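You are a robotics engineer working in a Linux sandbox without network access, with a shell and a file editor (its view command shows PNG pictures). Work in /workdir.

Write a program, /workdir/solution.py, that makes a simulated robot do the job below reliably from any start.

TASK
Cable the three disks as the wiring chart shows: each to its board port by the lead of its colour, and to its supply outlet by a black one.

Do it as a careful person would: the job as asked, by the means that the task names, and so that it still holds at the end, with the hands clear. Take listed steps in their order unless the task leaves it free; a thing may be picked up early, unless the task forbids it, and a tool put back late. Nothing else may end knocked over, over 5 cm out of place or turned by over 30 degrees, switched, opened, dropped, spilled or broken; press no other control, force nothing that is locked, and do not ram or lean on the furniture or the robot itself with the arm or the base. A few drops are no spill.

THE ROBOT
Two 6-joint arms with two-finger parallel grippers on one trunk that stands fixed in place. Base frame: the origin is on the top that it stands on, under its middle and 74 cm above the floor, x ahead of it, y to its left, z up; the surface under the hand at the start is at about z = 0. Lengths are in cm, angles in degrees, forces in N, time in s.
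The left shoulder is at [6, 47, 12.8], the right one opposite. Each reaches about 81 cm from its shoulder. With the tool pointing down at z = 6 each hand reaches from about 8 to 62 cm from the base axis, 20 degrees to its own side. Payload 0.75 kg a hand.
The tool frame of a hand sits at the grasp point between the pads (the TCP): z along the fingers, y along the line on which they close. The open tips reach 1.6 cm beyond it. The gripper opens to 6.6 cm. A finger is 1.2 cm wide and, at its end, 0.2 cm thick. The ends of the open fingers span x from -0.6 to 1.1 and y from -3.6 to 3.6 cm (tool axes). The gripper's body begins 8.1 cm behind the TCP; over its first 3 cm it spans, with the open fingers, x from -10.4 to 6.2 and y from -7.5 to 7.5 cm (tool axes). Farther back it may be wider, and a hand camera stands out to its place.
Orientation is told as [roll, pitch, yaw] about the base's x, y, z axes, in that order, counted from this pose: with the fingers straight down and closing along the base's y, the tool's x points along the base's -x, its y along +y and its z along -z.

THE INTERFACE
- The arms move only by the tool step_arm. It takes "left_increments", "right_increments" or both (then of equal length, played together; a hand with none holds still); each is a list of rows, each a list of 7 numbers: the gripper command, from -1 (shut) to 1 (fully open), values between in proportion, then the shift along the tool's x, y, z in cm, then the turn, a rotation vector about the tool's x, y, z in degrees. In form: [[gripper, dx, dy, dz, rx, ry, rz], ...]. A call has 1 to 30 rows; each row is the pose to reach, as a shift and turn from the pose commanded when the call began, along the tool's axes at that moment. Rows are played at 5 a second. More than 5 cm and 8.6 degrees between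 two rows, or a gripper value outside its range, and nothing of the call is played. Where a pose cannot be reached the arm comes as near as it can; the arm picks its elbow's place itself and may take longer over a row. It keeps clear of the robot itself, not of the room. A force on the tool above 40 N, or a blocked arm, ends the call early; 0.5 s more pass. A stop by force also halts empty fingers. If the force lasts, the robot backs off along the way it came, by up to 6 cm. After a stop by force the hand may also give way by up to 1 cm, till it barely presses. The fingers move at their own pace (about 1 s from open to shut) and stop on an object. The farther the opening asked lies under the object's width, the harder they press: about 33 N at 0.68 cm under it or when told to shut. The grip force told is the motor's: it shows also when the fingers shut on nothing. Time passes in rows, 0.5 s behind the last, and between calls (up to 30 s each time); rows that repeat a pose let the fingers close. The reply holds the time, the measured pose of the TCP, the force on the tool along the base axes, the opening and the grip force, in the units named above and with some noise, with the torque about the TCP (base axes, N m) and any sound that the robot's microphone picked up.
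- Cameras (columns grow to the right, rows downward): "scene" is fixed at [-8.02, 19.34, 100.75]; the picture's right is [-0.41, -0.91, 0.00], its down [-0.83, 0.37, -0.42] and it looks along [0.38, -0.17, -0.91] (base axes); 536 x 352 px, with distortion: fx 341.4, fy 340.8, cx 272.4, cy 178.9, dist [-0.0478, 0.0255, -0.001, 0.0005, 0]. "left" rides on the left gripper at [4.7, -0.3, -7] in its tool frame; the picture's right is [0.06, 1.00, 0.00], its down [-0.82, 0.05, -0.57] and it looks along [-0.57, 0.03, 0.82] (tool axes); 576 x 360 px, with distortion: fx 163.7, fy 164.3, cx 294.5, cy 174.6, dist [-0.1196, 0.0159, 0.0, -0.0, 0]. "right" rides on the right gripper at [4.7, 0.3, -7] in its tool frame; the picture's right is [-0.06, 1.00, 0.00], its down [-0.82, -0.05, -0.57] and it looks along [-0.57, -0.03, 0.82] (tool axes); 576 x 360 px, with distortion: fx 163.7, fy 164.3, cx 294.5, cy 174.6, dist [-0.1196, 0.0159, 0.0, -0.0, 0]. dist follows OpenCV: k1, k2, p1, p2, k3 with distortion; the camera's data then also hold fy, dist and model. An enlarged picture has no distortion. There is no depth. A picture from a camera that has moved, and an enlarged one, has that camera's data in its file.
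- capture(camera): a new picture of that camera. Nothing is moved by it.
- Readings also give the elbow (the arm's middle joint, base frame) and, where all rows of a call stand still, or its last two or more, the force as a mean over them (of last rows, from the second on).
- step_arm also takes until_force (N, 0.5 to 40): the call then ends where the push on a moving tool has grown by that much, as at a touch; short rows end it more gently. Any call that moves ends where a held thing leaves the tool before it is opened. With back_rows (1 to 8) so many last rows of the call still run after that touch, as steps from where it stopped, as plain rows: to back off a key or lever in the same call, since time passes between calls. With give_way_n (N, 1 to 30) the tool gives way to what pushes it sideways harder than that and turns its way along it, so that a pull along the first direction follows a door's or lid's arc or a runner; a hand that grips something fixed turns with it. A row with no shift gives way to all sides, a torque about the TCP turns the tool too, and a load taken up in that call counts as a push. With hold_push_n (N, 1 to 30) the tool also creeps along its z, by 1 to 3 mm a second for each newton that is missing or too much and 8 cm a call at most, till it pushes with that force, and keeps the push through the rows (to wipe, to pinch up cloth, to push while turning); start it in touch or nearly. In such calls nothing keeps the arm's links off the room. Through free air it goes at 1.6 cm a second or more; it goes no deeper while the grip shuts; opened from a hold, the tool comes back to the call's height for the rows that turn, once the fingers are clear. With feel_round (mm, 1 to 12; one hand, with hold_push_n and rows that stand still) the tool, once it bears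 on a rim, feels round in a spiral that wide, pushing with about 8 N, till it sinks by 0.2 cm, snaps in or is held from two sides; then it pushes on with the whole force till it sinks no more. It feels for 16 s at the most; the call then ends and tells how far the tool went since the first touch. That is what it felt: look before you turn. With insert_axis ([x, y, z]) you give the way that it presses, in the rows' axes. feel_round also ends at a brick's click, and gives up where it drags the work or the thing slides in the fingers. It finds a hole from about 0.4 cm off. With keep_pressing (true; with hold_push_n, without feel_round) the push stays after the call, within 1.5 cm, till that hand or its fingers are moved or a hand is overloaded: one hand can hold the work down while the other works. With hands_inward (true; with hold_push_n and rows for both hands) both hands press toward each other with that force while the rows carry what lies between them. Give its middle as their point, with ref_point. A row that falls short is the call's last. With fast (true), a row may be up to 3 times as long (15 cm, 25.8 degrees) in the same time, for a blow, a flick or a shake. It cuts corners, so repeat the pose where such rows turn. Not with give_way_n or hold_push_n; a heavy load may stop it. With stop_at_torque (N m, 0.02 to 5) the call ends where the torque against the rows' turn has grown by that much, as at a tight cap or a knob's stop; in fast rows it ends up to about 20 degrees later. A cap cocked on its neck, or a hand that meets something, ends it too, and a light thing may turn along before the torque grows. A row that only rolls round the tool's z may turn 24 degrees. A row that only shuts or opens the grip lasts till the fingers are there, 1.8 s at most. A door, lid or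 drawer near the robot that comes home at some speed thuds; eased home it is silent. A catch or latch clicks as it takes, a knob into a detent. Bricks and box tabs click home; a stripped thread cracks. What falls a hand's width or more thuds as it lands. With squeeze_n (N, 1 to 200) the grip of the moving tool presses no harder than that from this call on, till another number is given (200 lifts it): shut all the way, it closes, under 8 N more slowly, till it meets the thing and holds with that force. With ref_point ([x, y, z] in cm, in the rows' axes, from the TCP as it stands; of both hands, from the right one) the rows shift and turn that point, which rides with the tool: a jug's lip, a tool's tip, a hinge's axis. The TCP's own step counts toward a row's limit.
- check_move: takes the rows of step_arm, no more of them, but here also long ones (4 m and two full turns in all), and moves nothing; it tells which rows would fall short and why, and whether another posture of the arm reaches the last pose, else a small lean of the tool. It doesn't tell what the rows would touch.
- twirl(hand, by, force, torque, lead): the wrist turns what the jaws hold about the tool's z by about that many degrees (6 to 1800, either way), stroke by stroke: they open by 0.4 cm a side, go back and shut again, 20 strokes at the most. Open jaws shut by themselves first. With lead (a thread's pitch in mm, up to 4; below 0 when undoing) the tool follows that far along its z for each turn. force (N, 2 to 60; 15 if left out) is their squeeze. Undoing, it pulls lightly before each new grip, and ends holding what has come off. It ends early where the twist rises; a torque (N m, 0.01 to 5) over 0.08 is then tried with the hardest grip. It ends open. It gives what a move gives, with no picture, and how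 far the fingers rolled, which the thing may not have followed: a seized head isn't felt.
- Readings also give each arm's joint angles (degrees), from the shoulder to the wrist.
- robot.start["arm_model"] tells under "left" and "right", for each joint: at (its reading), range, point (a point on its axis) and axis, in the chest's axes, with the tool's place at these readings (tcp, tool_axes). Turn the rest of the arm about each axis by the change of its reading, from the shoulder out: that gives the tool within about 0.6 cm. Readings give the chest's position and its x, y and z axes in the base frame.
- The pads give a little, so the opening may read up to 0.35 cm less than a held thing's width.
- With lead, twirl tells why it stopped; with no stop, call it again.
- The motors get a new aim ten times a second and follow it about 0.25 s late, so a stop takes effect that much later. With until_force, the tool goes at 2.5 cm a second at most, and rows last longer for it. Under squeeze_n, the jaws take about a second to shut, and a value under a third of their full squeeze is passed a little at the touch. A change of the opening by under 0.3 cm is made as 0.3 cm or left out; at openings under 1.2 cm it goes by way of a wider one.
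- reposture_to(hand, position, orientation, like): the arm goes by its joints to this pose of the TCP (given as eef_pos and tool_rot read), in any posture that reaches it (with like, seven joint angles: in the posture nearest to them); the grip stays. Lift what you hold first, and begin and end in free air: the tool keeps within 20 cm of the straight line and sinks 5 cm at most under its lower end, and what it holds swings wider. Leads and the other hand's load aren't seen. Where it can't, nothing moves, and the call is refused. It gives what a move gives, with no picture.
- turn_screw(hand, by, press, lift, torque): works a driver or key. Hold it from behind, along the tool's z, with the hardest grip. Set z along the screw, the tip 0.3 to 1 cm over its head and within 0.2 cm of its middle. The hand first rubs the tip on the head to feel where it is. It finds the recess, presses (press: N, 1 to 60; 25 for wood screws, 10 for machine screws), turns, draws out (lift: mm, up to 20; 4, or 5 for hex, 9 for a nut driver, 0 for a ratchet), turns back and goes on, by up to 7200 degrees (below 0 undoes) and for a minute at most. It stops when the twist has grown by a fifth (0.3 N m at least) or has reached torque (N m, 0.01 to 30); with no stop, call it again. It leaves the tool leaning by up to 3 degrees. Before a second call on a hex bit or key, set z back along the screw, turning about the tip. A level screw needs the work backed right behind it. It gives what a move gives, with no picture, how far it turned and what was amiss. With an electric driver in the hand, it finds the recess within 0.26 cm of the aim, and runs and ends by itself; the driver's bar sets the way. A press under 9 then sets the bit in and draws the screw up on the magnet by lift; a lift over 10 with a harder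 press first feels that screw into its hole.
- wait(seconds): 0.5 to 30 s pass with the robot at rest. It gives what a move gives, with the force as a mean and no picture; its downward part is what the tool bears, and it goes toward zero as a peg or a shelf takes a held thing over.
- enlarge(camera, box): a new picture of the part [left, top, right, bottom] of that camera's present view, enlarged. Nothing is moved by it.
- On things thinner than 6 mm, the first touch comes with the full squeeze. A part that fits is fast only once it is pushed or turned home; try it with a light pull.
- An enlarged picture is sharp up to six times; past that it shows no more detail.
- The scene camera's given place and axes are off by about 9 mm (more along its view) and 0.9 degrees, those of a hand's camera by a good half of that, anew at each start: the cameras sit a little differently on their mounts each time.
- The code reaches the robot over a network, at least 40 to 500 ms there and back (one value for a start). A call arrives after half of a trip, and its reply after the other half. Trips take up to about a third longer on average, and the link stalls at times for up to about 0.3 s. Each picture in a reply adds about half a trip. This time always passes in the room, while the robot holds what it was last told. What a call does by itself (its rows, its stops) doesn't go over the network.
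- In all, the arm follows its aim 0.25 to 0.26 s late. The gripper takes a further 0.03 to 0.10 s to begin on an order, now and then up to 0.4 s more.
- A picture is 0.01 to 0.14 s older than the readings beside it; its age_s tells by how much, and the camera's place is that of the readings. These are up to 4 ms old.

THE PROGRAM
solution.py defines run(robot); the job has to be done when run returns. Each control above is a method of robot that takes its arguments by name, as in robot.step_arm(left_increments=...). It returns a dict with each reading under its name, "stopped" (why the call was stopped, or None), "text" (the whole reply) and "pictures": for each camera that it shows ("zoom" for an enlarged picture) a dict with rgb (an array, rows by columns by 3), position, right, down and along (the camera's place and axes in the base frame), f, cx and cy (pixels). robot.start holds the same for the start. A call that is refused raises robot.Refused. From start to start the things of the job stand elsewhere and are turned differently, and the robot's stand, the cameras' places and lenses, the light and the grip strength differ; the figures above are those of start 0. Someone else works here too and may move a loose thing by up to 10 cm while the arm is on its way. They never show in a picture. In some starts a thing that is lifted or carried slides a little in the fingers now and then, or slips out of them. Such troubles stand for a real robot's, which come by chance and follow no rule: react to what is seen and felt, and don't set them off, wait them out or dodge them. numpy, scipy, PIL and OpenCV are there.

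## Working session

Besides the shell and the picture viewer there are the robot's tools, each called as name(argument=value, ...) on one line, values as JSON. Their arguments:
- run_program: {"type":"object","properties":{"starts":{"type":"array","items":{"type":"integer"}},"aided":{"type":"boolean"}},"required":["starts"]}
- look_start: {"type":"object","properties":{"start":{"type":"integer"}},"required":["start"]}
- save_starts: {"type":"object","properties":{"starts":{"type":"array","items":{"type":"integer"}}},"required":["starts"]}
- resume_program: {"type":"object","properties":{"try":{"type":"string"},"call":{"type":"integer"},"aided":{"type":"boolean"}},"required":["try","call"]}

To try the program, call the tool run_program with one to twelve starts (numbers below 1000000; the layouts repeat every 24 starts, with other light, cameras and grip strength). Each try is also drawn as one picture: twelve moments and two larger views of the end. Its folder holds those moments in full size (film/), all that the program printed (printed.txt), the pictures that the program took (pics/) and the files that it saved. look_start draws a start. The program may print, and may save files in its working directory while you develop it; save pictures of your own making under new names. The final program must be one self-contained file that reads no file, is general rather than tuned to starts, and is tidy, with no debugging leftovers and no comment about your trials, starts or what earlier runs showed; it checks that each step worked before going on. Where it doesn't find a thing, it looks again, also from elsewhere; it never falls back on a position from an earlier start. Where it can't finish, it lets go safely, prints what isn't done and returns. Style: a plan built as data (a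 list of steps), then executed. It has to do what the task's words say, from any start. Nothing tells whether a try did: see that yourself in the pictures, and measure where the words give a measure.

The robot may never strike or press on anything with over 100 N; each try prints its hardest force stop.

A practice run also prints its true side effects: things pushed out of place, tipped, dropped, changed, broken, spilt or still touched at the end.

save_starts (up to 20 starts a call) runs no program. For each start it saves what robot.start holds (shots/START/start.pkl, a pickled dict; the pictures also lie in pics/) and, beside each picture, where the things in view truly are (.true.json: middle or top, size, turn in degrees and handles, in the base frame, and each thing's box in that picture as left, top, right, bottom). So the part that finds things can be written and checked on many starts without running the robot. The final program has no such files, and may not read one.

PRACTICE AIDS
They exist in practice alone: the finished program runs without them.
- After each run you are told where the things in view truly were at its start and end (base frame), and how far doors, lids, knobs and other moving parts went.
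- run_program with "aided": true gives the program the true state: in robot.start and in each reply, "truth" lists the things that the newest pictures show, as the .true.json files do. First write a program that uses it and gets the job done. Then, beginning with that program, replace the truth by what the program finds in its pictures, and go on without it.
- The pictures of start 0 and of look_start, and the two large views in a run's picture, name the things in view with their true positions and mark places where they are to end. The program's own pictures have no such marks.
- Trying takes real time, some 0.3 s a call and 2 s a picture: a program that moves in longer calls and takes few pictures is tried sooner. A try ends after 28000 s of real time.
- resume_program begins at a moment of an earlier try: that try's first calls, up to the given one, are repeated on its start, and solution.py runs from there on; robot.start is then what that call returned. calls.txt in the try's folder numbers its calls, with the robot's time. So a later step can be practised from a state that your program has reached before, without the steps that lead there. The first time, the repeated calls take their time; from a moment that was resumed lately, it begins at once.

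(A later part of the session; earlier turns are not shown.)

```bash
cd /workdir && cat src/40_plug.py src/50_arm.py src/55_room.py
```

```text
# ---------------------------------------------------------------- plugs

NOSE, LENGTH, ROUND, BEVEL = 0.8, 3.0, 0.13, 0.06
# Colours as the logarithms of red over green and of green over blue.
HUES = {"table": (0.23, 0.40), "black": (0.02, 0.05), "red": (0.85, 0.17),
        "yellow": (0.19, 1.05), "blue": (-0.55, -0.44), "green": (-0.4, 0.34)}


def corners_of(box):
    return np.array(list(itertools.product(box[:2], box[2:4], box[4:])), float)


class Plug:
    """A kind of plug. Its frame lies at the tip of the nose, z pointing on, y along the width."""

    def __init__(self, name, thickness, width, nose_thickness, nose_width):
        self.name, self.thickness, self.width, self.nose_width = name, thickness, width, nose_width
        x, y, nx, ny = thickness / 2, width / 2, nose_thickness / 2, nose_width / 2
        self.body = corners_of((ROUND - x, x - ROUND, ROUND - y, y - ROUND, ROUND - LENGTH, -NOSE - ROUND))
        self.nose = np.vstack([corners_of((-nx, nx, -ny, ny, -NOSE, -BEVEL)),
                               corners_of((BEVEL - nx, nx - BEVEL, BEVEL - ny, ny - BEVEL, -BEVEL, 0))])
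        self.tail = corners_of((-0.25, 0.25, -0.25, 0.25, -LENGTH - 1, -LENGTH))
        self.boxes = [(-x, x, -y, y, -LENGTH, -NOSE), (BEVEL - nx, nx - BEVEL, BEVEL - ny, ny - BEVEL, -NOSE - 0.1, 0),
                      (-0.35, 0.35, -0.4, 0.4, -LENGTH - 1.5, 0.1 - LENGTH)]
        self.outlines = [(self.body, ROUND), (self.nose, 0.0)]

    def sunk(self):
        """This kind with its nose out of sight in a socket."""
        kind = copy.copy(self)
        kind.outlines, kind.boxes = self.outlines[:1], self.boxes[::2]
        return kind

    def marks(self, picture, place, spacing=5):
        """As Shape.marks, for the outlines of the body and the nose."""
        shape, eye = Shape(), inverse(place)[:3, 3]
        shape.boxes = self.boxes
        for corners, radius in self.outlines:
            hull = cv2.convexHull(picture.pixels(apply(place, corners)).astype(np.float32), returnPoints=False)
            for a, b in outline(list(corners[hull[:, 0]])):
                normal = unit(np.cross(a - eye, b - eye))
                normal *= radius * np.sign(normal @ (a - corners.mean(0)))
                if radius or max(a[2], b[2]) > -0.1:
                    shape.add([(a + normal, b + normal)])
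        return shape.marks(picture, place, spacing)

    def drawn(self, R, step, half):
        """Body with tail, nose, and a ring round both, seen along z with the plug turned by R."""
        layers = []
        for parts in ((self.body + np.sign(self.body - self.body.mean(0)) * ROUND * 0.7, self.tail), (self.nose,)):
            layer = np.zeros((2 * half + 1,) * 2, np.uint8)
            for corners in parts:
                pixels = ((corners + (0, 0, LENGTH / 2)) @ R.T)[:, :2] / step + half
                cv2.fillConvexPoly(layer, cv2.convexHull((pixels * 16).round().astype(np.int32)), 1, shift=4)
            layers.append(layer)
        both = layers[0] | layers[1]
        ring = cv2.dilate(both, disc(0.5 / step)) - cv2.dilate(both, disc(0.1 / step))
        return [np.float32(layer / max(layer.sum(), 1)) for layer in (layers[0], both - layers[0], ring)]


DATA = Plug("data", 0.8, 1.6, 0.56, 1.4)
WIDE = Plug("wide", 0.8, 2.5, 0.56, 2.24)
THICK = Plug("thick", 1.1, 1.6, 0.84, 1.3)
MIDDLE = pose((0, 0, -LENGTH / 2))


def disc(radius):
    return cv2.getStructuringElement(cv2.MORPH_ELLIPSE, (2 * round(radius) + 1,) * 2)


def kinds_of(colour):
    return (WIDE, THICK) if colour == "black" else (DATA,)


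def colour_masks(picture):
    """For each colour of a lead, and for the table, which pixels have it."""
    light = np.log(picture.soft ** 2 + 4)
    hue = light[..., :2] - light[..., 1:]
    wood = np.linalg.norm(hue - HUES["table"], axis=2) < 0.16
    level = 110.0
    if wood.mean() > 0.05:
        hue -= np.clip(np.median(hue[wood], axis=0) - HUES["table"], -0.1, 0.1)
        level = np.median(picture.rgb[wood])
    label = np.argmin([np.linalg.norm(hue - value, axis=2) for value in HUES.values()], axis=0)
    masks = {name: label == k for k, name in enumerate(HUES)}
    dark = picture.rgb.max(2) < 0.4 * level
    masks["black"] = (masks["black"] & (picture.rgb.min(2) < 1.15 * level)) | (masks["table"] & dark)
    return {name: mask.astype(np.float32) for name, mask in masks.items()}


def match_plug(views, colour, points, choices):
    """The best of choices, pairs of a kind and a rotation, for a plug with its middle at one of points.

    views are pairs of a picture and its masks. Returns a score of up to 1, the kind and the pose."""
    step, half, centre = 0.08, 36, points.mean(0)
    scores = np.zeros((len(choices), len(points)), np.float32)
    for picture, masks in views:
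        eye = picture.camera[:3, 3]
        plane = pose(centre, axes(centre - eye, picture.camera[:3, 1]))
        local = (points - eye) @ plane[:3, :3]
        cells = (local[:, :2] / local[:, 2:] * np.linalg.norm(centre - eye) / step).round().astype(int)
        reach = np.abs(cells).max()
        (own, shown), (dark, _) = (picture.flat(masks[name], plane, (2 * (half + reach) + 1,) * 2, step)
                                   for name in (colour, "black"))
        own, dark = (np.where(shown, layer, 0.3).astype(np.float32) for layer in (own, dark))
        for row, (kind, R) in zip(scores, choices):
            body, nose, ring = kind.drawn(plane[:3, :3].T @ R, step, half)
            score = (cv2.matchTemplate(own, 0.7 * body - ring, cv2.TM_CCORR)
                     + cv2.matchTemplate(dark, 0.3 * nose, cv2.TM_CCORR))
            row += score[cells[:, 1] + reach, cells[:, 0] + reach] / len(views)
    choice, point = np.unravel_index(scores.argmax(), scores.shape)
    kind, R = choices[choice]
    return float(scores.max()), kind, pose(points[point], R) @ inverse(MIDDLE)


def grid(centre, reaches, step):
    return np.stack(np.meshgrid(*(np.arange(-reach, reach + 1e-6, step) for reach in reaches)), -1).reshape(-1, 3) + centre


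def middle_of(place):
    return apply(place, MIDDLE[:3, 3])


def fit_plug(kind, pictures, guess, spread, error=0.25):
    """Fit a plug that is within about error of guess to its outline in pictures."""
    last = pictures[-1]
    reach = np.clip(error * last.f / np.linalg.norm(guess[:3, 3] - last.camera[:3, 3]), 3, 24)
    reaches = np.geomspace(reach, max(2.0, reach / 6), 6).round().astype(int)
    return fit_shape(kind, [(picture, picture.camera) for picture in pictures], guess, np.array(spread), reaches)


def refit_plug(picture, colour, kind, guess, spread, error):
    """Fit a plug that may have shifted by error, seeking it by its colour and by its outline."""
    points = apply(guess, grid(MIDDLE[:3, 3], (0, error, error), 0.1))
    starts = [guess, match_plug([(picture, colour_masks(picture))], colour, points, [(kind, guess[:3, :3])])[2]]
    starts += [guess @ MIDDLE @ pose(rotation=rot_y(k * spread[4])) @ inverse(MIDDLE) for k in (-3, 3)]
    local = inverse(picture.camera) @ guess
    for depth in np.array([-1.5, 0, 1.5]) * spread[0]:
        place = shifted(local, unit(middle_of(local)) * depth)
        scale = middle_of(place)[2] / picture.f
        slide, _ = best_slide(kind, picture, place, round(error / scale))
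        starts.append(picture.camera @ shifted(place, (*(slide * scale), 0)))
    fits = [fit_plug(kind, [picture], start, spread) for start in starts]
    return fit_plug(kind, [picture], max(fits, key=lambda fit: fit[1])[0], spread, 0.12)


def lying(azimuth):
    """The axes of a plug that lies flat with its nose toward azimuth."""
    return pointing(azimuth + math.pi, -90 * DEG)


Sighting = collections.namedtuple("Sighting", "score colour kind place")
LYING_SPREAD = (0.15, 0.5, 0.5, 10 * DEG, 2 * DEG, 2 * DEG)


def plugs_on_table(picture, colours, centre, size, free):
    """Sightings of plugs in a window on the table. free tells which points may hold one."""
    step, masks, eye = 0.1, colour_masks(picture), picture.camera[:3, 3]
    plane, cells, found = pose((*centre[:2], 0.5)), (np.array(size) / step).astype(int), []
    for colour in colours:
        flat, shown = picture.flat(masks[colour], plane, cells, step)
        depth = ndimage.distance_transform_edt(cv2.morphologyEx(
            ((flat > 0.5) & shown).astype(np.uint8), cv2.MORPH_CLOSE, disc(1))) * step
        depth = cv2.GaussianBlur(depth, (0, 0), 2.0)
        peaks = (depth > 0.4) & (depth < 1.6) & (depth >= cv2.dilate(depth, disc(14)))
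        for row, column in np.argwhere(peaks):
            point = apply(plane, (*((column, row) - (cells - 1) / 2) * step, 0))
            if not free(point):
                continue
            choices = [(kind, lying(azimuth * DEG)) for kind in kinds_of(colour) for azimuth in range(0, 360, 10)]
            score, kind, place = match_plug([(picture, masks)], colour, grid(point, (0.9, 0.9, 0), 0.1), choices)
            if score > 0.5:
                ray = middle_of(place) - eye
                place = shifted(place, ray * ((kind.thickness / 2 - eye[2]) / ray[2] - 1))
                place, share = fit_plug(kind, [picture], place, LYING_SPREAD)
                found.append(Sighting(score * share, colour, kind, place))
    return found


HANGING_SPREAD = (0.5, 0.5, 0.5, 8 * DEG, 8 * DEG, 12 * DEG)


def hanging_plug(pictures, colour, kind, guess, reach):
    """The score and the pose of a plug that hangs within reach of guess, from pictures from unlike sides."""
    views, place = [(picture, colour_masks(picture)) for picture in pictures], guess
    for points, tilt in ((grid(0, (reach, reach, 0.8 * reach), reach / 20), 18), (grid(0, (0.8, 0.8, 0.8), 0.16), 10)):
        choices = [(kind, place[:3, :3] @ rot(np.array([a, b, 0.0]) * tilt * DEG)) for a in (-1, 0, 1) for b in (-1, 0, 1)]
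        score, _, place = match_plug(views, colour, points + middle_of(place), choices)
    fits = [fit_plug(kind, pictures, place @ MIDDLE @ motion(np.array([0, 0, 0, *turn]) * DEG) @ inverse(MIDDLE), HANGING_SPREAD, 0.3)
            for turn in itertools.product((-7, 7), (-7, 7), (-22, 0, 22))]
    place, share = fit_plug(kind, pictures, max(fits, key=lambda fit: fit[1])[0], HANGING_SPREAD, 0.15)
    return score * share, place
# ---------------------------------------------------------------- the arms

OPEN, TIP = 6.6, 1.6
FINGERS = pose((0.3, 0, 0.1))  # the hand's frame, on the fingers' middle line, in the tool frame
SIGHT = rot_y(-8 * DEG)[:, 2]  # the camera's line of sight past the fingers, in the tool's axes
# By how much the command must lead a joint that falls or rises, for friction and weight.
LEAD_FALLING = np.array([-0.12, -1.5, -0.6, -0.4, -0.35, -0.1]) * DEG
LEAD_RISING = np.array([0.12, -0.2, -0.2, 0.1, 0.3, 0.1]) * DEG
STIFFNESS = np.array([150, 250, 350, 70, 100, 20]) * 100  # of the joints, in N cm per radian
JOINT_MARGIN = np.array([4, 4, 22, 4, 4, 4]) * DEG
STRAIGHT_WRIST = 10 * DEG  # with the wrist bent less than this, the tool's pose doesn't fix the joints


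def camera_pose(data):
    return pose(data["position"], Rotation.from_matrix(
        np.column_stack([data["right"], data["down"], data["along"]])).as_matrix())


def finger_corners(opening, side):
    """The corners of a fingertip's outline as its camera sees it, from outside to inside."""
    y = opening / 2
    return [(1.02, side * (y + 1.57), TIP - 3), (0.52, side * y, TIP),
            (-0.52, side * y, TIP), (-2.0, side * (y + 0.41), TIP - 4)]


def finger_shape(opening):
    shape = Shape()
    for side in (1, -1):
        corners = finger_corners(opening, side)
        for edge, outside in zip(outline(corners), ((3, 0, 5), (0, 0, 5), (-2, 0, 0))):
            shape.add([edge], outside)
    return shape


class Arm:
    """One arm: what it was told, what it reads, and where its fingers and its camera truly are.

    The true joint angles are the readings plus offsets; bend leads from the tool frame that they
    give to the hand's frame at the fingers; mount is the camera's pose in the hand's frame."""

    def __init__(self, side, start):
        self.side, self.lens = side, start["pictures"][side]
        shoulder = np.add(start["chest position"], start["arm_model"][side]["point"][1])
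        self.chain = Chain(shoulder, 1 if side == "right" else -1)
        self.offsets, self.bend = np.zeros(6), FINGERS
        self.read(start)
        self.given_mount = inverse(self.reading) @ camera_pose(self.lens)
        self.mount = inverse(FINGERS) @ self.given_mount
        self.opening, self.load, self.miss = OPEN, np.zeros(3), np.eye(4)
        self.take_command(self.reading, self.joints)

    def read(self, reply):
        def value(name):
            return np.array(reply[f"{self.side}_{name}"], float)

        turn = Rotation.from_euler("xyz", value("tool_rot"), degrees=True).as_matrix()
        self.reading = pose(value("eef_pos"), turn @ pointing(0, 0))
        self.joints = np.delete(value("joint angles"), 2) * DEG
        self.width, self.force = float(value("gripper_width")), value("contact_force")

    def take_command(self, tool, near):
        """Note that the arm is told to be at this pose of the tool, with its joints near these."""
        self.command, self.lead, self.strain = tool, np.zeros(6), np.zeros(6)
        self.told = next((q for q in self.chain.solve(tool) if np.abs(q - near).max() < 5 * DEG), near)

    def truly(self, reading, joints):
        """The hand's pose for a reading of the tool's pose and of the joints."""
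        return reading @ inverse(self.chain.tool(joints)) @ self.hand_at(joints + self.offsets)

    def hand_at(self, angles):
        return self.chain.tool(angles) @ self.bend

    @property
    def hand(self):
        return self.truly(self.reading, self.joints)

    @property
    def aim(self):
        """The true joint angles that the present command stands for."""
        return self.told + self.offsets

    def postures(self, hand, near=None, slack=1.0):
        """The joint angles within range that put the hand at this pose, nearest first."""
        near = self.aim if near is None else near
        low, high = JOINT_LOW + JOINT_MARGIN * slack, JOINT_HIGH - 4 * DEG * slack
        found = [q for q in self.chain.solve(hand @ inverse(self.bend))
                 if (q - self.offsets > low).all() and (q - self.offsets < high).all()
                 and abs(q[4] - self.offsets[4]) > STRAIGHT_WRIST + 5 * DEG * slack]
        return sorted(found, key=lambda q: np.abs(q - near).sum())

    def track(self, hands, start=None, slack=1.0):
        """Joint angles along straight lines through these poses, or None if the arm can't follow."""
        path = [self.aim if start is None else start]
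        for goal in hands:
            origin = self.hand_at(path[-1])
            distance, angle = gap(origin, goal)
            count = math.ceil(max(distance / 1.5, angle / (5 * DEG), 1))
            for k in range(1, count + 1):
                found = self.postures(between(origin, goal, k / count), path[-1], slack)
                if not found or np.abs(found[0] - path[-1]).max() > 35 * DEG:
                    return None
                path.append(found[0])

    def strain_for(self, point, force):
        """By how much the joints' commands must lead them for the hand to press at a point of its frame."""
        moves = [apply(self.hand_at(self.aim + step), point) - apply(self.hand_at(self.aim), point) for step in 1e-4 * np.eye(6)]
        return np.array(moves) @ force / 1e-4 / STIFFNESS

    def rows(self, path, strains):
        """Rows of step_arm for a path of true joint angles, and the state after the last of them."""
        told, lead, rows = self.told, self.lead, []
        for angles, strain in zip(path, strains):
            lead = np.clip(lead + 3 * (angles - self.offsets - told), LEAD_FALLING, LEAD_RISING)
            told = angles - self.offsets
            command = self.chain.tool(told + lead + strain)
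            step = difference(self.command, command)
            rows.append([self.opening / OPEN * 2 - 1, *step[:3].tolist(), *(step[3:] / DEG).tolist()])
        return rows, (told, lead, strain, command)

    def watching(self, target, azimuth, pitch, distance):
        """The hand's pose in which its camera looks past the fingers at a target."""
        R = pointing(azimuth, pitch)
        return pose(target - R @ (self.mount[:3, 3] + distance * SIGHT), R)

    def frame(self, points):
        """The box round these points in the camera's own picture."""
        lens = self.lens
        local = apply(inverse(self.hand @ self.mount), points)
        xy = local[:, :2] / np.maximum(local[:, 2:], 1.0)
        r2 = np.minimum((xy ** 2).sum(1, keepdims=True), 6)
        pixels = xy * (1 + lens["dist"][0] * r2 + lens["dist"][1] * r2 ** 2) * lens["f"] + (lens["cx"], lens["cy"])
        size = np.array(lens["rgb"].shape[1::-1], float)
        low, high = np.clip(pixels.min(0), 0, size), np.clip(pixels.max(0), 0, size)
        half = size * max(((high - low) / size).max(), 1 / 6) / 2
        middle = np.clip((low + high) / 2, half, size - half)
        return np.r_[middle - half, middle + half].tolist()

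    def cover_fingers(self, picture):
        for side in (1, -1):
            corners = picture.pixels(apply(inverse(self.mount), finger_corners(self.width, side)))
            inner = corners[3] + unit(corners[3] - corners[2]) * 1500
            polygon = np.vstack([corners[0] + (side * 1500, 0), corners, inner, inner + (side * 1500, 0)])
            polygon = polygon.round().astype(np.int32)
            cv2.fillPoly(picture.covered, [polygon], 1)
            cv2.polylines(picture.covered, [polygon], True, 1, 5)

    def find_mount(self, pictures):
        """Tie the camera to the open fingers, from like pictures of them against unlike grounds."""
        first = pictures[0]
        rgb = np.max([picture.rgb for picture in pictures], axis=0)
        picture = Picture({"rgb": rgb, "f": first.f, "cx": first.centre[0], "cy": first.centre[1]}, self.given_mount)
        shape, best = finger_shape(self.width), (-1.0, None)
        for depth in np.arange(-2.0, 2.01, 0.2):
            place = pose((0, 0, depth)) @ inverse(self.given_mount) @ FINGERS
            slide, score = best_slide(shape, picture, place, 96)
            if score > best[0]:
                best = (score, shifted(place, (*(slide * apply(place, (0, 0, TIP))[2] / picture.f), 0)))
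        spread = np.array([1, 1, 1, 0.02 * DEG, 0.02 * DEG, 0.02 * DEG])
        place, _ = fit_shape(shape, [(picture, np.eye(4))], best[1], spread, (12, 8, 6))
        spread[3:] = 0.4 * DEG
        place, share = fit_shape(shape, [(picture, np.eye(4))], place, spread, (4, 3, 2))
        if share < 0.6:
            raise Trouble(f"the {self.side} camera doesn't show its fingers clearly")
        self.mount = inverse(place)


def calibrate(arms, sightings, tray):
    """Fit the arms' offsets and the tray's pose to sightings of the tray; returns that pose.

    A sighting holds the arm, its reading, its joint readings and the tray's pose in its camera."""
    spread = np.r_[[0.6, 0.3, 0.5, 1, 1, 1], [0.15] * 3, [0.3] * 3] * np.r_[[2 * DEG] * 6, [1] * 3, [DEG] * 3]
    middle = pose((0, 0, 4))

    def adopt(x):
        for arm, part in zip(arms, x[4:].reshape(2, 12) * spread):
            arm.offsets, arm.bend = part[:6], FINGERS @ motion(part[6:])
        return pose((tray[0, 3] + x[0], tray[1, 3] + x[1], x[2]), rot_z(x[3] * DEG + yaw_of(tray)))

    def residuals(x):
        place = adopt(x) @ middle
        errors = np.array([difference(place, arm.truly(reading, joints) @ arm.mount @ seen @ middle)
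                           for arm, reading, joints, seen in sightings]) / np.r_[[0.15] * 3, [0.35 * DEG] * 3]
        return np.r_[(errors / (1 + errors ** 2 / 9) ** 0.25).ravel(), x[2] / 0.2, x[4:]]

    return adopt(least_squares(residuals, np.zeros(28), max_nfev=8).x)


# ---------------------------------------------------------------- free space

# Boxes that the arms keep out of: in the tray's frame, and in the base frame while that is unknown.
ON_TRAY = [PLATE[:5] + (BOARD[5],), HEAT_SINK, SUPPLY, (8.1, 9.7, -14.3, 14.3, 0, 12.0)]
BEHIND_TRAY = [(14.5, 60, -35, 28, 0, 14), (19, 60, -35, 28, 0, 24), (24, 60, -35, 28, 0, 36)]
UNKNOWN = [(12, 80, -45, 25, 0, 13), (45, 80, -45, 25, 0, 24), (50, 80, -45, 25, 0, 36)]
POLE = (np.zeros(3), np.array([-25.0, 0, 60]), 4.5)
TABLE_EDGE = -5.0


def hand_spheres(opening):
    """Spheres (x, y, z, radius) in the tool's axes that together stand for the hand."""
    y = opening / 2
    half = [(x, y + out, z, r) for width, out, z, r in (
        (0.4, 0.1, 1.4, 0.2), (0.9, 0.4, -0.2, 0.4), (1.4, 0.8, -2.2, 0.7), (2.0, 1.3, -4.8, 1.0))
        for x in (-width, width)]
    half += [(x, y, z, 0.8) for y in (1.4, 4.2, 6.9) for x, z in ((-1.6, -7.9), (1.6, -7.9), (-2.4, -9.3), (2.4, -9.3))]
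    half += [(-10.9, 1.1, -11.0, 1.1), (-7.8, 1.1, -12.2, 1.4), (-10.4, 1.1, -13.4, 1.3), (0, 1, -13, 4), (0, 1, -18, 4)]
    return np.array(half + [(x, -y, z, r) for x, y, z, r in half] + [(5.1, 0, -8.1, 1.1)])


def spheres(arm, angles, opening=None):
    """The centres of the spheres that stand for an arm, for rows of joint angles, and their radii.

    The hand is taken as it is, or as empty if an opening is given."""
    elbow, wrist, tcp, R = arm.chain.links(angles)
    hand = hand_spheres(opening) if opening else np.vstack([hand_spheres(max(arm.width, arm.opening)), (*arm.load, 0.3)])
    t = np.linspace(0.2, 1, 5)[:, None]
    centres = [tcp[:, None] + apply(arm.bend, hand[:, :3]) @ R.transpose(0, 2, 1),
               elbow[:, None] + t * (wrist - elbow)[:, None],
               arm.chain.shoulder + t * (elbow - arm.chain.shoulder)[:, None]]
    return np.concatenate(centres, 1), np.r_[hand[:, 3], [4.2] * 10]


def box_distances(boxes, points):
    boxes = np.asarray(boxes, float)
    beyond = np.maximum(boxes[:, 0::2] - points[..., None, :], points[..., None, :] - boxes[:, 1::2])
    return (np.linalg.norm(np.maximum(beyond, 0), axis=-1) + np.minimum(beyond.max(-1), 0)).min(-1)


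class Room:
    """Tells how far the arms are from the furniture and from each other, and finds ways for them."""

    def __init__(self, arms):
        self.arms, self.tray, self.chart, self.wiring, self.lead = arms, None, None, [], None
        self.feet = [(x - 9, x + 9, y - 9, y + 9, 0, 2) for x, y, _ in (arm.chain.shoulder for arm in arms)]
        self.random, self.doubt = np.random.default_rng(0), 0

    def best_first(self, options):
        """What follows the merit in each option, by falling merit. Doubt after troubles mixes them a little."""
        return [option[1] for option in sorted(options, key=lambda option: self.random.normal(-option[0], 0.3 * self.doubt))]

    def distances(self, points, wiring=False):
        """From points to the nearest thing that stands on the table."""
        foot, top, radius = POLE
        along = np.clip((points - foot) @ unit(top - foot), 0, None)
        pole = np.linalg.norm(points - foot - along[..., None] * unit(top - foot), axis=-1) - radius
        things = [(np.eye(4), self.feet + UNKNOWN * (self.tray is None))]
        if self.tray is not None:
            things.append((self.tray, ON_TRAY + self.wiring * wiring + BEHIND_TRAY * (self.chart is None)))
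        if self.chart is not None:
            things += [(self.chart, [STAND]), (self.chart @ CARD, [SHEET])]
        return np.min([pole] + [box_distances(boxes, apply(inverse(place), points)) for place, boxes in things], axis=0)

    def backdrop(self, eye, point):
        """By how much the line of sight misses dark things beyond a point."""
        ray = unit(point - eye)
        line = point + np.linspace(0.1, 1, 10)[:, None] * ray * point[2] / max(-ray[2], point[2] / 60)
        feet = np.array([arm.chain.shoulder for arm in self.arms]) * (1, 1, 0.5)
        return min(self.distances(line).min(), np.linalg.norm(line[:, None] - feet, axis=2).min() - 12,
                   line[-1, 0] - TABLE_EDGE + line[-1, 2])

    def clearance(self, paths, wiring=False, opening=None):
        """The least gap to the table and the things on it at each row of paths, a dict of rows of
        joint angles for the arms that move."""
        bodies = [spheres(arm, np.atleast_2d(rows), opening) for arm, rows in paths.items()]
        return np.min([(np.minimum(self.distances(centres, wiring), centres[..., 2]) - radii).min(1)
                       for centres, radii in bodies], axis=0)

    def apart(self, paths):
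        """The least gap between the arms at each row of paths."""
        (a, ra), (b, rb) = (spheres(arm, np.atleast_2d(paths.get(arm, arm.aim))) for arm in self.arms)
        square = (a * a).sum(2)[:, :, None] + (b * b).sum(2)[:, None] - 2 * a @ b.transpose(0, 2, 1)
        return (np.sqrt(np.maximum(square, 0)) - ra[:, None] - rb).min((1, 2))

    def margins(self, paths):
        """By how much the arms are clear of things, each other and the wiring, and the lead in hand is at ease."""
        clear = self.clearance(paths) - 2.5
        return np.array([clear, self.apart(paths) - 2.5, self.clearance(paths, True) if self.wiring else clear,
                         self.lead.slack(paths) if self.lead else clear])

    def way(self, goals):
        """Corners of a free way to goals, a dict of joint angles; None if there is none.

        Random trees grow from both ends till they meet. Near its ends a way needs no more room than there is."""
        arms, weights = list(goals), np.tile([45, 45, 35, 14, 20, 10], len(goals))
        start, end, low, high = (np.concatenate(rows) * weights for rows in zip(*(
            (arm.aim, goals[arm], JOINT_LOW + JOINT_MARGIN + arm.offsets, JOINT_HIGH - 4 * DEG + arm.offsets)
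            for arm in arms)))

        def split(rows):
            return dict(zip(arms, np.split(np.array(rows) / weights, len(arms), axis=1)))

        def free_part(a, b):
            """The rows on the line from a to b up to the first that isn't free, and whether that is all of them."""
            rows = np.linspace(a, b, int(np.linalg.norm(b - a) / 1.5) + 2)
            away = np.linalg.norm(rows[:, None] - [start, end], axis=2)
            free = (self.margins(split(rows)) > np.minimum((ends[:, None] + 0.08 * away).min(2), 0) - 0.3).all(0)
            return (rows, True) if free.all() else (rows[:free.argmin()], False)

        def grow(tree, target, reach):
            """Extend the branch that ends nearest to target. Returns it, and whether it has got there."""
            branch = tree[np.linalg.norm([branch[-1] for branch in tree] - target, axis=1).argmin()]
            rows, whole = free_part(branch[-1], branch[-1] + (target - branch[-1]) * min(
                1, reach / (np.linalg.norm(target - branch[-1]) + 1e-9)))
            if whole or len(rows) > 2:
                branch = branch + [rows[-1 if whole else -2]]
                tree.append(branch)
            return branch, whole

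        def shortened(corners):
            for _ in range(60 * (len(corners) > 2)):
                at = np.sort(self.random.uniform(-0.3, len(corners) - 0.7, 2).clip(0, len(corners) - 1))
                a, b = np.transpose([np.interp(at, range(len(corners)), column) for column in np.transpose(corners)])
                if math.ceil(at[1]) - math.floor(at[0]) > 1 and free_part(a, b)[1]:
                    corners = corners[:math.ceil(at[0])] + [a, b] + corners[math.floor(at[1]) + 1:]
            return split(corners)

        ends, trees = self.margins(split([start, end])), ([[start]], [[end]])
        if free_part(start, end)[1]:
            return split([start, end])
        for turn in range(1200):
            target = start + (end - start) * self.random.uniform() + self.random.normal(0, min(5 + turn / 12, 30), len(start))
            branch, _ = grow(trees[turn % 2], np.clip(target, low, high), 20)
            other, met = grow(trees[1 - turn % 2], branch[-1], math.inf)
            if met:
                return shortened((branch + other[-2::-1])[::-1 if turn % 2 else 1])
        return None
```

```bash
cd /workdir && cat src/60_body.py src/65_survey.py src/70_lead.py
```

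```text
# ---------------------------------------------------------------- moving and looking

def cube(centre, half):
    return np.asarray(centre, float) + np.array(list(itertools.product((-1, 1), repeat=3))) * half


def timed(paths, speed):
    """Rows along paths, a dict of corners in joint angles, that start and end gently."""
    count = len(next(iter(paths.values())))
    at = np.linspace(0, count - 1, max(60, 3 * count))

    def rows_at(marks):
        return {arm: np.column_stack([np.interp(marks, np.arange(count), column) for column in np.transpose(corners)])
                for arm, corners in paths.items()}

    cost = np.full(len(at) - 1, 1e-6)
    for arm, rows in rows_at(at).items():
        _, _, tcp, R = arm.chain.links(rows)
        turn = np.linalg.norm(np.diff(R, axis=0), axis=(1, 2)) / math.sqrt(2)
        cost = np.max([cost, np.linalg.norm(np.diff(tcp, axis=0), axis=1) / speed, turn / (6.5 * DEG),
                       np.abs(np.diff(rows, axis=0)).max(1) / (9 * DEG)], axis=0)
    total = np.r_[0, np.cumsum(cost)]
    t = np.linspace(0, 1, math.ceil(total[-1] * 1.4) + 1)[1:]
    return rows_at(np.interp((t - 0.4 * np.sin(2 * math.pi * t) / (2 * math.pi)) * total[-1], total, at))


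class Body:
    """Both arms, with the moves and looks that the job is made of."""

    def __init__(self, robot):
        self.robot = robot
        self.left, self.right = self.arms = [Arm(side, robot.start) for side in ("left", "right")]
        self.room, self.sightings, self.plugs, self.leads = Room(self.arms), [], [], {}
        self.in_step = False  # whether the arms' commands are known exactly

    def other(self, arm):
        return self.right if arm is self.left else self.left

    def call(self, control, **arguments):
        """Use one of the robot's controls, and take in the readings of its reply."""
        try:
            reply = getattr(self.robot, control)(**arguments)
        except self.robot.Refused as refusal:
            raise Trouble(f"{control} was refused: {refusal}") from refusal
        if "left_eef_pos" in reply:
            for arm in self.arms:
                arm.read(reply)
        return reply

    def verify(self, reply):
        """Raise Trouble if the robot has stopped or an arm isn't where it was told to be."""
        astray = [arm for arm in self.arms if gap(arm.reading, arm.chain.tool(arm.told))[0] > 3.5
                  or np.abs(arm.joints - arm.told).max() * min(1, abs(arm.told[4]) / STRAIGHT_WRIST / 3) > 12 * DEG]
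        if reply["stopped"] or astray:
            note("ASTRAY", reply["text"][:300], [(arm.side, arm.joints / DEG, arm.told / DEG) for arm in self.arms])
            self.in_step = False
            for arm in self.arms:
                arm.take_command(arm.reading, arm.joints)
            raise Trouble(reply["stopped"] or f"the {astray[0].side} arm hasn't followed")

    def reposture(self, arm, angles):
        """Move an arm by its joints to these true joint angles."""
        told = angles - arm.offsets
        tool = arm.chain.tool(told)
        turn = Rotation.from_matrix(tool[:3, :3] @ pointing(0, 0)).as_euler("xyz", degrees=True)
        reply = self.call("reposture_to", hand=arm.side, position=tool[:3, 3].tolist(), orientation=turn.tolist(),
                          like=np.insert(told / DEG, 2, 0).tolist())
        arm.take_command(tool, told)
        self.verify(reply)

    def play(self, paths, hold=0, strains=None):
        """Play paths, a dict of rows of true joint angles, and hold the last row.

        strains tells for each row how the joints are to press. Where a wrist is nearly straight,
        the arms go by their joints."""
        paths = {arm: np.vstack([rows] + [rows[-1]] * hold) for arm, rows in paths.items()}
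        straight = np.any([np.abs(np.r_[arm.aim[4], rows[:, 4]] - arm.offsets[4]) < STRAIGHT_WRIST
                           for arm, rows in paths.items()], axis=0)
        count = len(straight) - 1
        strains = np.zeros((count, 6)) if strains is None else np.vstack([strains] + [strains[-1]] * hold)
        for by_joints, run in itertools.groupby(range(count), lambda row: straight[row:row + 2].any()):
            run = list(run)
            for part in np.array_split(run, math.ceil(len(run) / (6 // len(paths) if by_joints else 30))):
                if by_joints:
                    for arm, rows in paths.items():
                        self.reposture(arm, rows[part[-1]])
                    continue
                parts = {arm: arm.rows(rows[part], strains[part]) for arm, rows in paths.items()}
                reply = self.call("step_arm", **{f"{arm.side}_increments": rows for arm, (rows, _) in parts.items()})
                for arm, (_, state) in parts.items():
                    arm.told, arm.lead, arm.strain, arm.command = state
                self.verify(reply)

    def travel(self, *choices):
        """Take arms round whatever is in the way to the first of these goals that they can get to.

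        A goal is a dict of joint angles."""
        for goals in choices:
            corners = self.room.way(goals)
            if corners is not None:
                self.play(timed(corners, 2.5 if any(arm.opening == 0 for arm in goals) else 3.2), hold=1)
                if not self.in_step:
                    for arm in self.arms:
                        self.reposture(arm, arm.aim)
                    self.in_step = True
                return goals
        raise Trouble("there is no free way for the arm")

    def glide(self, arm, *hands, speed=2.5):
        """Move the hand on straight lines through these poses."""
        path = arm.track(hands, slack=0.3)
        if path is None:
            raise Trouble(f"the {arm.side} arm can't reach")
        self.play(timed({arm: path}, speed), hold=1)

    def nudge(self, arm, goal, speed=1.2):
        """Move the hand by what it lacks to this pose."""
        self.glide(arm, goal @ inverse(arm.hand) @ arm.hand_at(arm.aim), speed=speed)

    def grip(self, arm, opening):
        arm.opening = float(np.clip(opening, 0, OPEN))
        row = [arm.opening / OPEN * 2 - 1] + [0.0] * 6
        self.verify(self.call("step_arm", **{f"{arm.side}_increments": [row] * 3}))

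    def wait(self, seconds):
        self.call("wait", seconds=seconds)

    def look(self, arm, points=None, box=None):
        """An enlarged picture of these points, with the fingers and the other arm marked as covering."""
        data = self.call("enlarge", camera=arm.side, box=box or arm.frame(points))["pictures"]["zoom"]
        arm.reading = camera_pose(data) @ inverse(arm.given_mount)
        picture = Picture(data, arm.hand @ arm.mount)
        arm.cover_fingers(picture)
        other = self.other(arm)
        centres, radii = spheres(other, (other.joints + other.offsets)[None])
        for local, radius in zip(apply(inverse(picture.camera), centres[0]), radii):
            if local[2] > max(radius + 1, 0.3 * np.linalg.norm(local)):
                size = (radius + 0.4) * picture.f * np.linalg.norm(local) / local[2] ** 2
                cv2.circle(picture.covered, picture.pixels(local).round().astype(int).tolist(), round(size), 1, -1)
        return picture

    def free_posture(self, arm, hands, margin):
        """The joint angles for the first of these poses that is in reach and in free space."""
        for hand in hands:
            for angles in arm.postures(hand):
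                if self.room.margins({arm: angles[None]}).min() > margin:
                    return angles
        return None


# ---------------------------------------------------------------- getting to know the place

FINGER_BOX = [186, 66, 402, 201]
REST = np.array([12, -22, 105, 0, 88, 12]) * DEG


def rest(body, *arms):
    body.travel({arm: REST + arm.offsets for arm in arms})


def outward(arm):
    """The azimuth from the middle of the table to the arm's own side."""
    return -arm.chain.sign * 90 * DEG


def watch(body, arm, target, azimuth, pitch, distance):
    """Bring the camera to about this view of a target. Tells whether there is such a view."""
    hands = (arm.watching(target, azimuth + turn * DEG, pitch + tilt * DEG, distance * stretch)
             for stretch in (1, 1.2, 0.85, 1.45) for tilt in (0, -12, 12, -25, 25)
             for turn in (0, -20, 20, -45, 45, -75, 75))
    angles = body.free_posture(arm, hands, 1.0)
    if angles is not None:
        body.travel({arm: angles})
    return angles is not None


def sight_tray(body, arm, picture):
    """Find the tray in a picture and use that to correct the arm's model. Tells whether it did."""
    room, share = body.room, 0.0
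    if any(sighting[0] is arm for sighting in body.sightings):
        slide, _ = best_slide(TRAY, picture, inverse(picture.camera) @ room.tray, 32)
        turn = pose(rotation=rot(np.array([-slide[1], slide[0], 0]) / picture.f))
        tray, share = fit_shape(TRAY, [(picture, picture.camera)], picture.camera @ turn @ inverse(picture.camera) @ room.tray,
                                np.array([1, 1, 1, 2 * DEG, 2 * DEG, 2 * DEG]), (9, 7, 5, 4, 3, 2, 2))
    if share < 0.55:
        tray, share = find_tray(picture, picture.on_level(picture.size / 2, 4)[:2])
    if share < 0.55:
        return False
    body.sightings.append((arm, arm.reading, arm.joints, inverse(picture.camera) @ tray))
    room.tray = calibrate(body.arms, body.sightings, tray if room.tray is None else room.tray)
    return True


def tray_points(tray):
    return apply(tray, cube((0, 0, 6), (12, 17, 6)))


def locate_tray(body):
    """Look for the tray from above, in one place after another."""
    for arm, x, y in ((body.right, 28, -8), (body.left, 28, 4), (body.right, 28, -24), (body.left, 28, 18),
                      (body.right, 16, -14), (body.left, 16, 8), (body.right, 40, -14)):
        if watch(body, arm, (x, y, 0), 0, 0, 40):
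            if sight_tray(body, arm, body.look(arm, cube((x, y, 0), (13, 34, 0)))):
                return
            rest(body, arm)
    raise Trouble("the tray is nowhere to be seen")


def learn_arm(body, arm):
    """Look at the tray and at the fingers in several postures, and correct the arm's model by that."""
    side, fingers, seen = -arm.chain.sign, [], 0
    rest(body, body.other(arm))
    for target, azimuth, pitch, distance in (
            ((-3, 0, 3), -20 * side, 12, 32), ((-2, 2 * side, 4), -55 * side, 28, 28), ((0, 1 * side, 4), 90 * side, -32, 32),
            ((1, 4 * side, 5), -8 * side, 42, 25), ((-2, 0, 4), 50 * side, -10, 30)):
        tray = body.room.tray
        if watch(body, arm, apply(tray, target), yaw_of(tray) + azimuth * DEG, pitch * DEG, distance):
            seen += sight_tray(body, arm, body.look(arm, tray_points(tray)))
            fingers.append(body.look(arm, box=FINGER_BOX))
    if seen < 2:
        raise Trouble(f"the {arm.side} camera doesn't find the tray")
    arm.find_mount(fingers)
    body.room.tray = calibrate(body.arms, body.sightings, body.room.tray)


def study_chart(body):
    """Find the chart behind the tray and return the wiring that it shows."""
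    room = body.room
    for arm, y, azimuth, pitch, distance in ((body.right, -5, 5, 48, 40), (body.left, 0, -10, 48, 40),
                                             (body.right, -12, 0, 60, 34), (body.left, 6, -20, 60, 34),
                                             (body.right, 4, 20, 36, 34), (body.left, -8, -30, 36, 34)):
        rest(body, body.other(arm))
        card = (room.tray @ pose((21, y, 0)) if room.chart is None else room.chart) @ CARD
        if watch(body, arm, apply(card, (0, -14, 0)), yaw_of(room.tray) + azimuth * DEG, pitch * DEG, distance):
            picture = body.look(arm, apply(card, cube((0, -14, 0), (30 if room.chart is None else 21, 13, 0))))
            chart = find_chart(picture, yaw_of(room.tray))
            if chart is not None:
                room.chart, wiring = chart, read_chart(picture, chart)
                if wiring:
                    return wiring
    raise Trouble("the wiring chart can't be read")


def scan(body, arm, centre, turn=0):
    """Look at a part of the table and note the plugs that lie there."""
    if not watch(body, arm, centre, outward(arm) + turn * DEG, -12 * DEG, 36):
        return
    picture = body.look(arm, cube(centre, (16, 13, 0)))

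    def free(point):
        sight = np.linspace(point, picture.camera[:3, 3], 30)
        return point[0] > TABLE_EDGE and body.room.distances(sight).min() > 0

    for plug in plugs_on_table(picture, ("red", "yellow", "blue", "black"), centre, (40, 34), free):
        same = [old for old in body.plugs if np.linalg.norm(middle_of(old.place) - middle_of(plug.place)) < 1.5]
        if plug.score > max([0.42] + [old.score for old in same]):
            body.plugs = [old for old in body.plugs if not any(old is other for other in same)] + [plug]


def scan_table(body, wanted=None, turn=0):
    """Look round the tray for plugs: everywhere, or till one of the wanted colour is found."""
    body.plugs = []
    for arm in body.arms if wanted != "black" else body.arms[::-1]:
        rest(body, body.other(arm))
        for x, y in ((-18, 14), (-2, 28), (22, 25)):
            scan(body, arm, apply(body.room.tray, (x, -arm.chain.sign * y, 0)) * (1, 1, 0), turn)
        if any(plug.colour == wanted for plug in body.plugs):
            return


# ---------------------------------------------------------------- leads

CABLE = 28.0  # from the back of one plug to the back of the other
STUB = 3.0  # how far a cable runs on straight from a plug or from the fingers
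SPAN = CABLE - 2 * STUB - 1  # the most that may lie between those straight parts


def seat(x, y, top):
    """The pose in the tray's frame of a plug that is home in the socket with its mouth here."""
    return pose((x, y, top - NOSE), pointing(0, 0))


class End:
    """One end of a lead.

    Its state is lying, hanging, seated, held (so that it can be put in), pinched (by its nose),
    lifted (held in any other way) or loose (free while the other end is seated). place is the
    plug's pose: in the hand of the arm that has it, if there is one."""

    def __init__(self, name, colour, kind, socket):
        self.name, self.colour, self.kind, self.socket = name, colour, kind, socket
        self.become("lying")

    def become(self, state, arm=None, place=None):
        self.state, self.arm, self.place = state, arm, place
        if arm is not None:
            arm.load = apply(place, (0, 0, -1))

    @property
    def plug(self):
        return self.place if self.arm is None else self.arm.hand @ self.place

    @property
    def looks(self):
        """The plug's shape as it shows."""
        return self.kind.sunk() if self.state == "seated" else self.kind

    @property
    def slant(self):
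        """The angle from the fingers' direction to the nose's, toward the camera's side."""
        return math.atan2(self.place[0, 2], self.place[2, 2])

    def anchor(self, paths):
        """The point from which the cable runs free, at each row of paths."""
        point = apply(self.place, (0, 0, -LENGTH - STUB))
        if self.arm is None:
            return point[None]
        _, _, tcp, R = self.arm.chain.links(np.atleast_2d(paths.get(self.arm, self.arm.aim)))
        return tcp + R @ apply(self.arm.bend, point)

    def unwound(self, paths, target):
        """How far the cable, led to target, is from winding round the fingers at each row of paths."""
        _, _, tcp, R = self.arm.chain.links(paths[self.arm])
        away = np.einsum("ri,rij->rj", target - tcp, R) * (np.sign(self.slant), 1, 1)
        winding = rot_y(np.linspace(abs(self.slant) + 12 * DEG, 162 * DEG, 6))[:, :, 2]
        return (np.arccos((away @ winding.T).max(1) / np.linalg.norm(away, axis=1)) / DEG - 32) / 5


class Lead:
    """A lead, with its end for the disk first."""

    def __init__(self, room, *ends):
        self.room, self.ends, self.colour = room, ends, ends[0].colour
        self.name = f"the {self.colour} lead from {ends[0].name} to {ends[1].name}"
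        self.failures = collections.Counter()

    def other(self, end):
        return self.ends[end is self.ends[0]]

    @property
    def fitted(self):
        return all(end.state == "seated" for end in self.ends)

    def arch(self):
        """Boxes in the tray's frame in which the cable stands when both ends are seated."""
        return [(x - 2, x + 2, y - 2, y + 2, 0, 21) for x, y in np.linspace(*(end.socket[:2, 3] for end in self.ends), 5)]

    def slack(self, paths):
        """How far the lead is, at each row of paths, from being taut, caught or wound round a hand."""
        margins = [np.full(len(next(iter(paths.values()))), 9.0)]
        fixed = [end for end in self.ends if end.arm or end.state == "seated"]
        if len(fixed) == 2:
            a, b = (end.anchor(paths) for end in fixed)
            for end, target in zip(fixed, (b, a)):
                if end.arm in paths:
                    margins += [SPAN - np.linalg.norm(b - a, axis=1), end.unwound(paths, target)]
        elif fixed and fixed[0].arm:
            a = fixed[0].anchor(paths)
            b = a - UP * (CABLE + LENGTH - STUB)
            if fixed[0].arm in paths:
                margins += [self.room.distances(np.maximum(b, (-99, -99, 5)), True) - 4, b[:, 2] - 3,
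                            fixed[0].unwound(paths, b)]
        else:
            return margins[0]
        line = a[:, None] + np.linspace(0, 1, 12)[:, None] * (b - a)[:, None]
        for arm in set(paths) - {end.arm for end in fixed}:
            centres, radii = spheres(arm, paths[arm])
            margins.append((np.linalg.norm(centres[:, None] - line[:, :, None], axis=3) - radii).min((1, 2)) - 2)
        return np.min(np.broadcast_arrays(*margins), axis=0)


def leads_for(room, wiring):
    """The leads, by disk and kind, for wiring, which tells each disk's colour, board port and supply outlet."""
    leads = {}
    for disk, (colour, port, outlet) in wiring.items():
        y = DISK_Y[disk - 1]
        leads[disk, "data"] = Lead(room, End(f"the data socket of disk {disk}", colour, DATA, seat(DISK_X, y + 1.8, 11.99)),
                                   End(f"board port {port}", colour, DATA, seat(0, PORT_Y[port - 1], 2.65)))
        leads[disk, "power"] = Lead(room, End(f"the power socket of disk {disk}", "black", WIDE, seat(DISK_X, y - 1.4, 11.99)),
                                    End(f"supply outlet {outlet}", "black", THICK, seat(-2.05, OUTLET_Y[outlet - 1], 7.96)))
    return leads
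```

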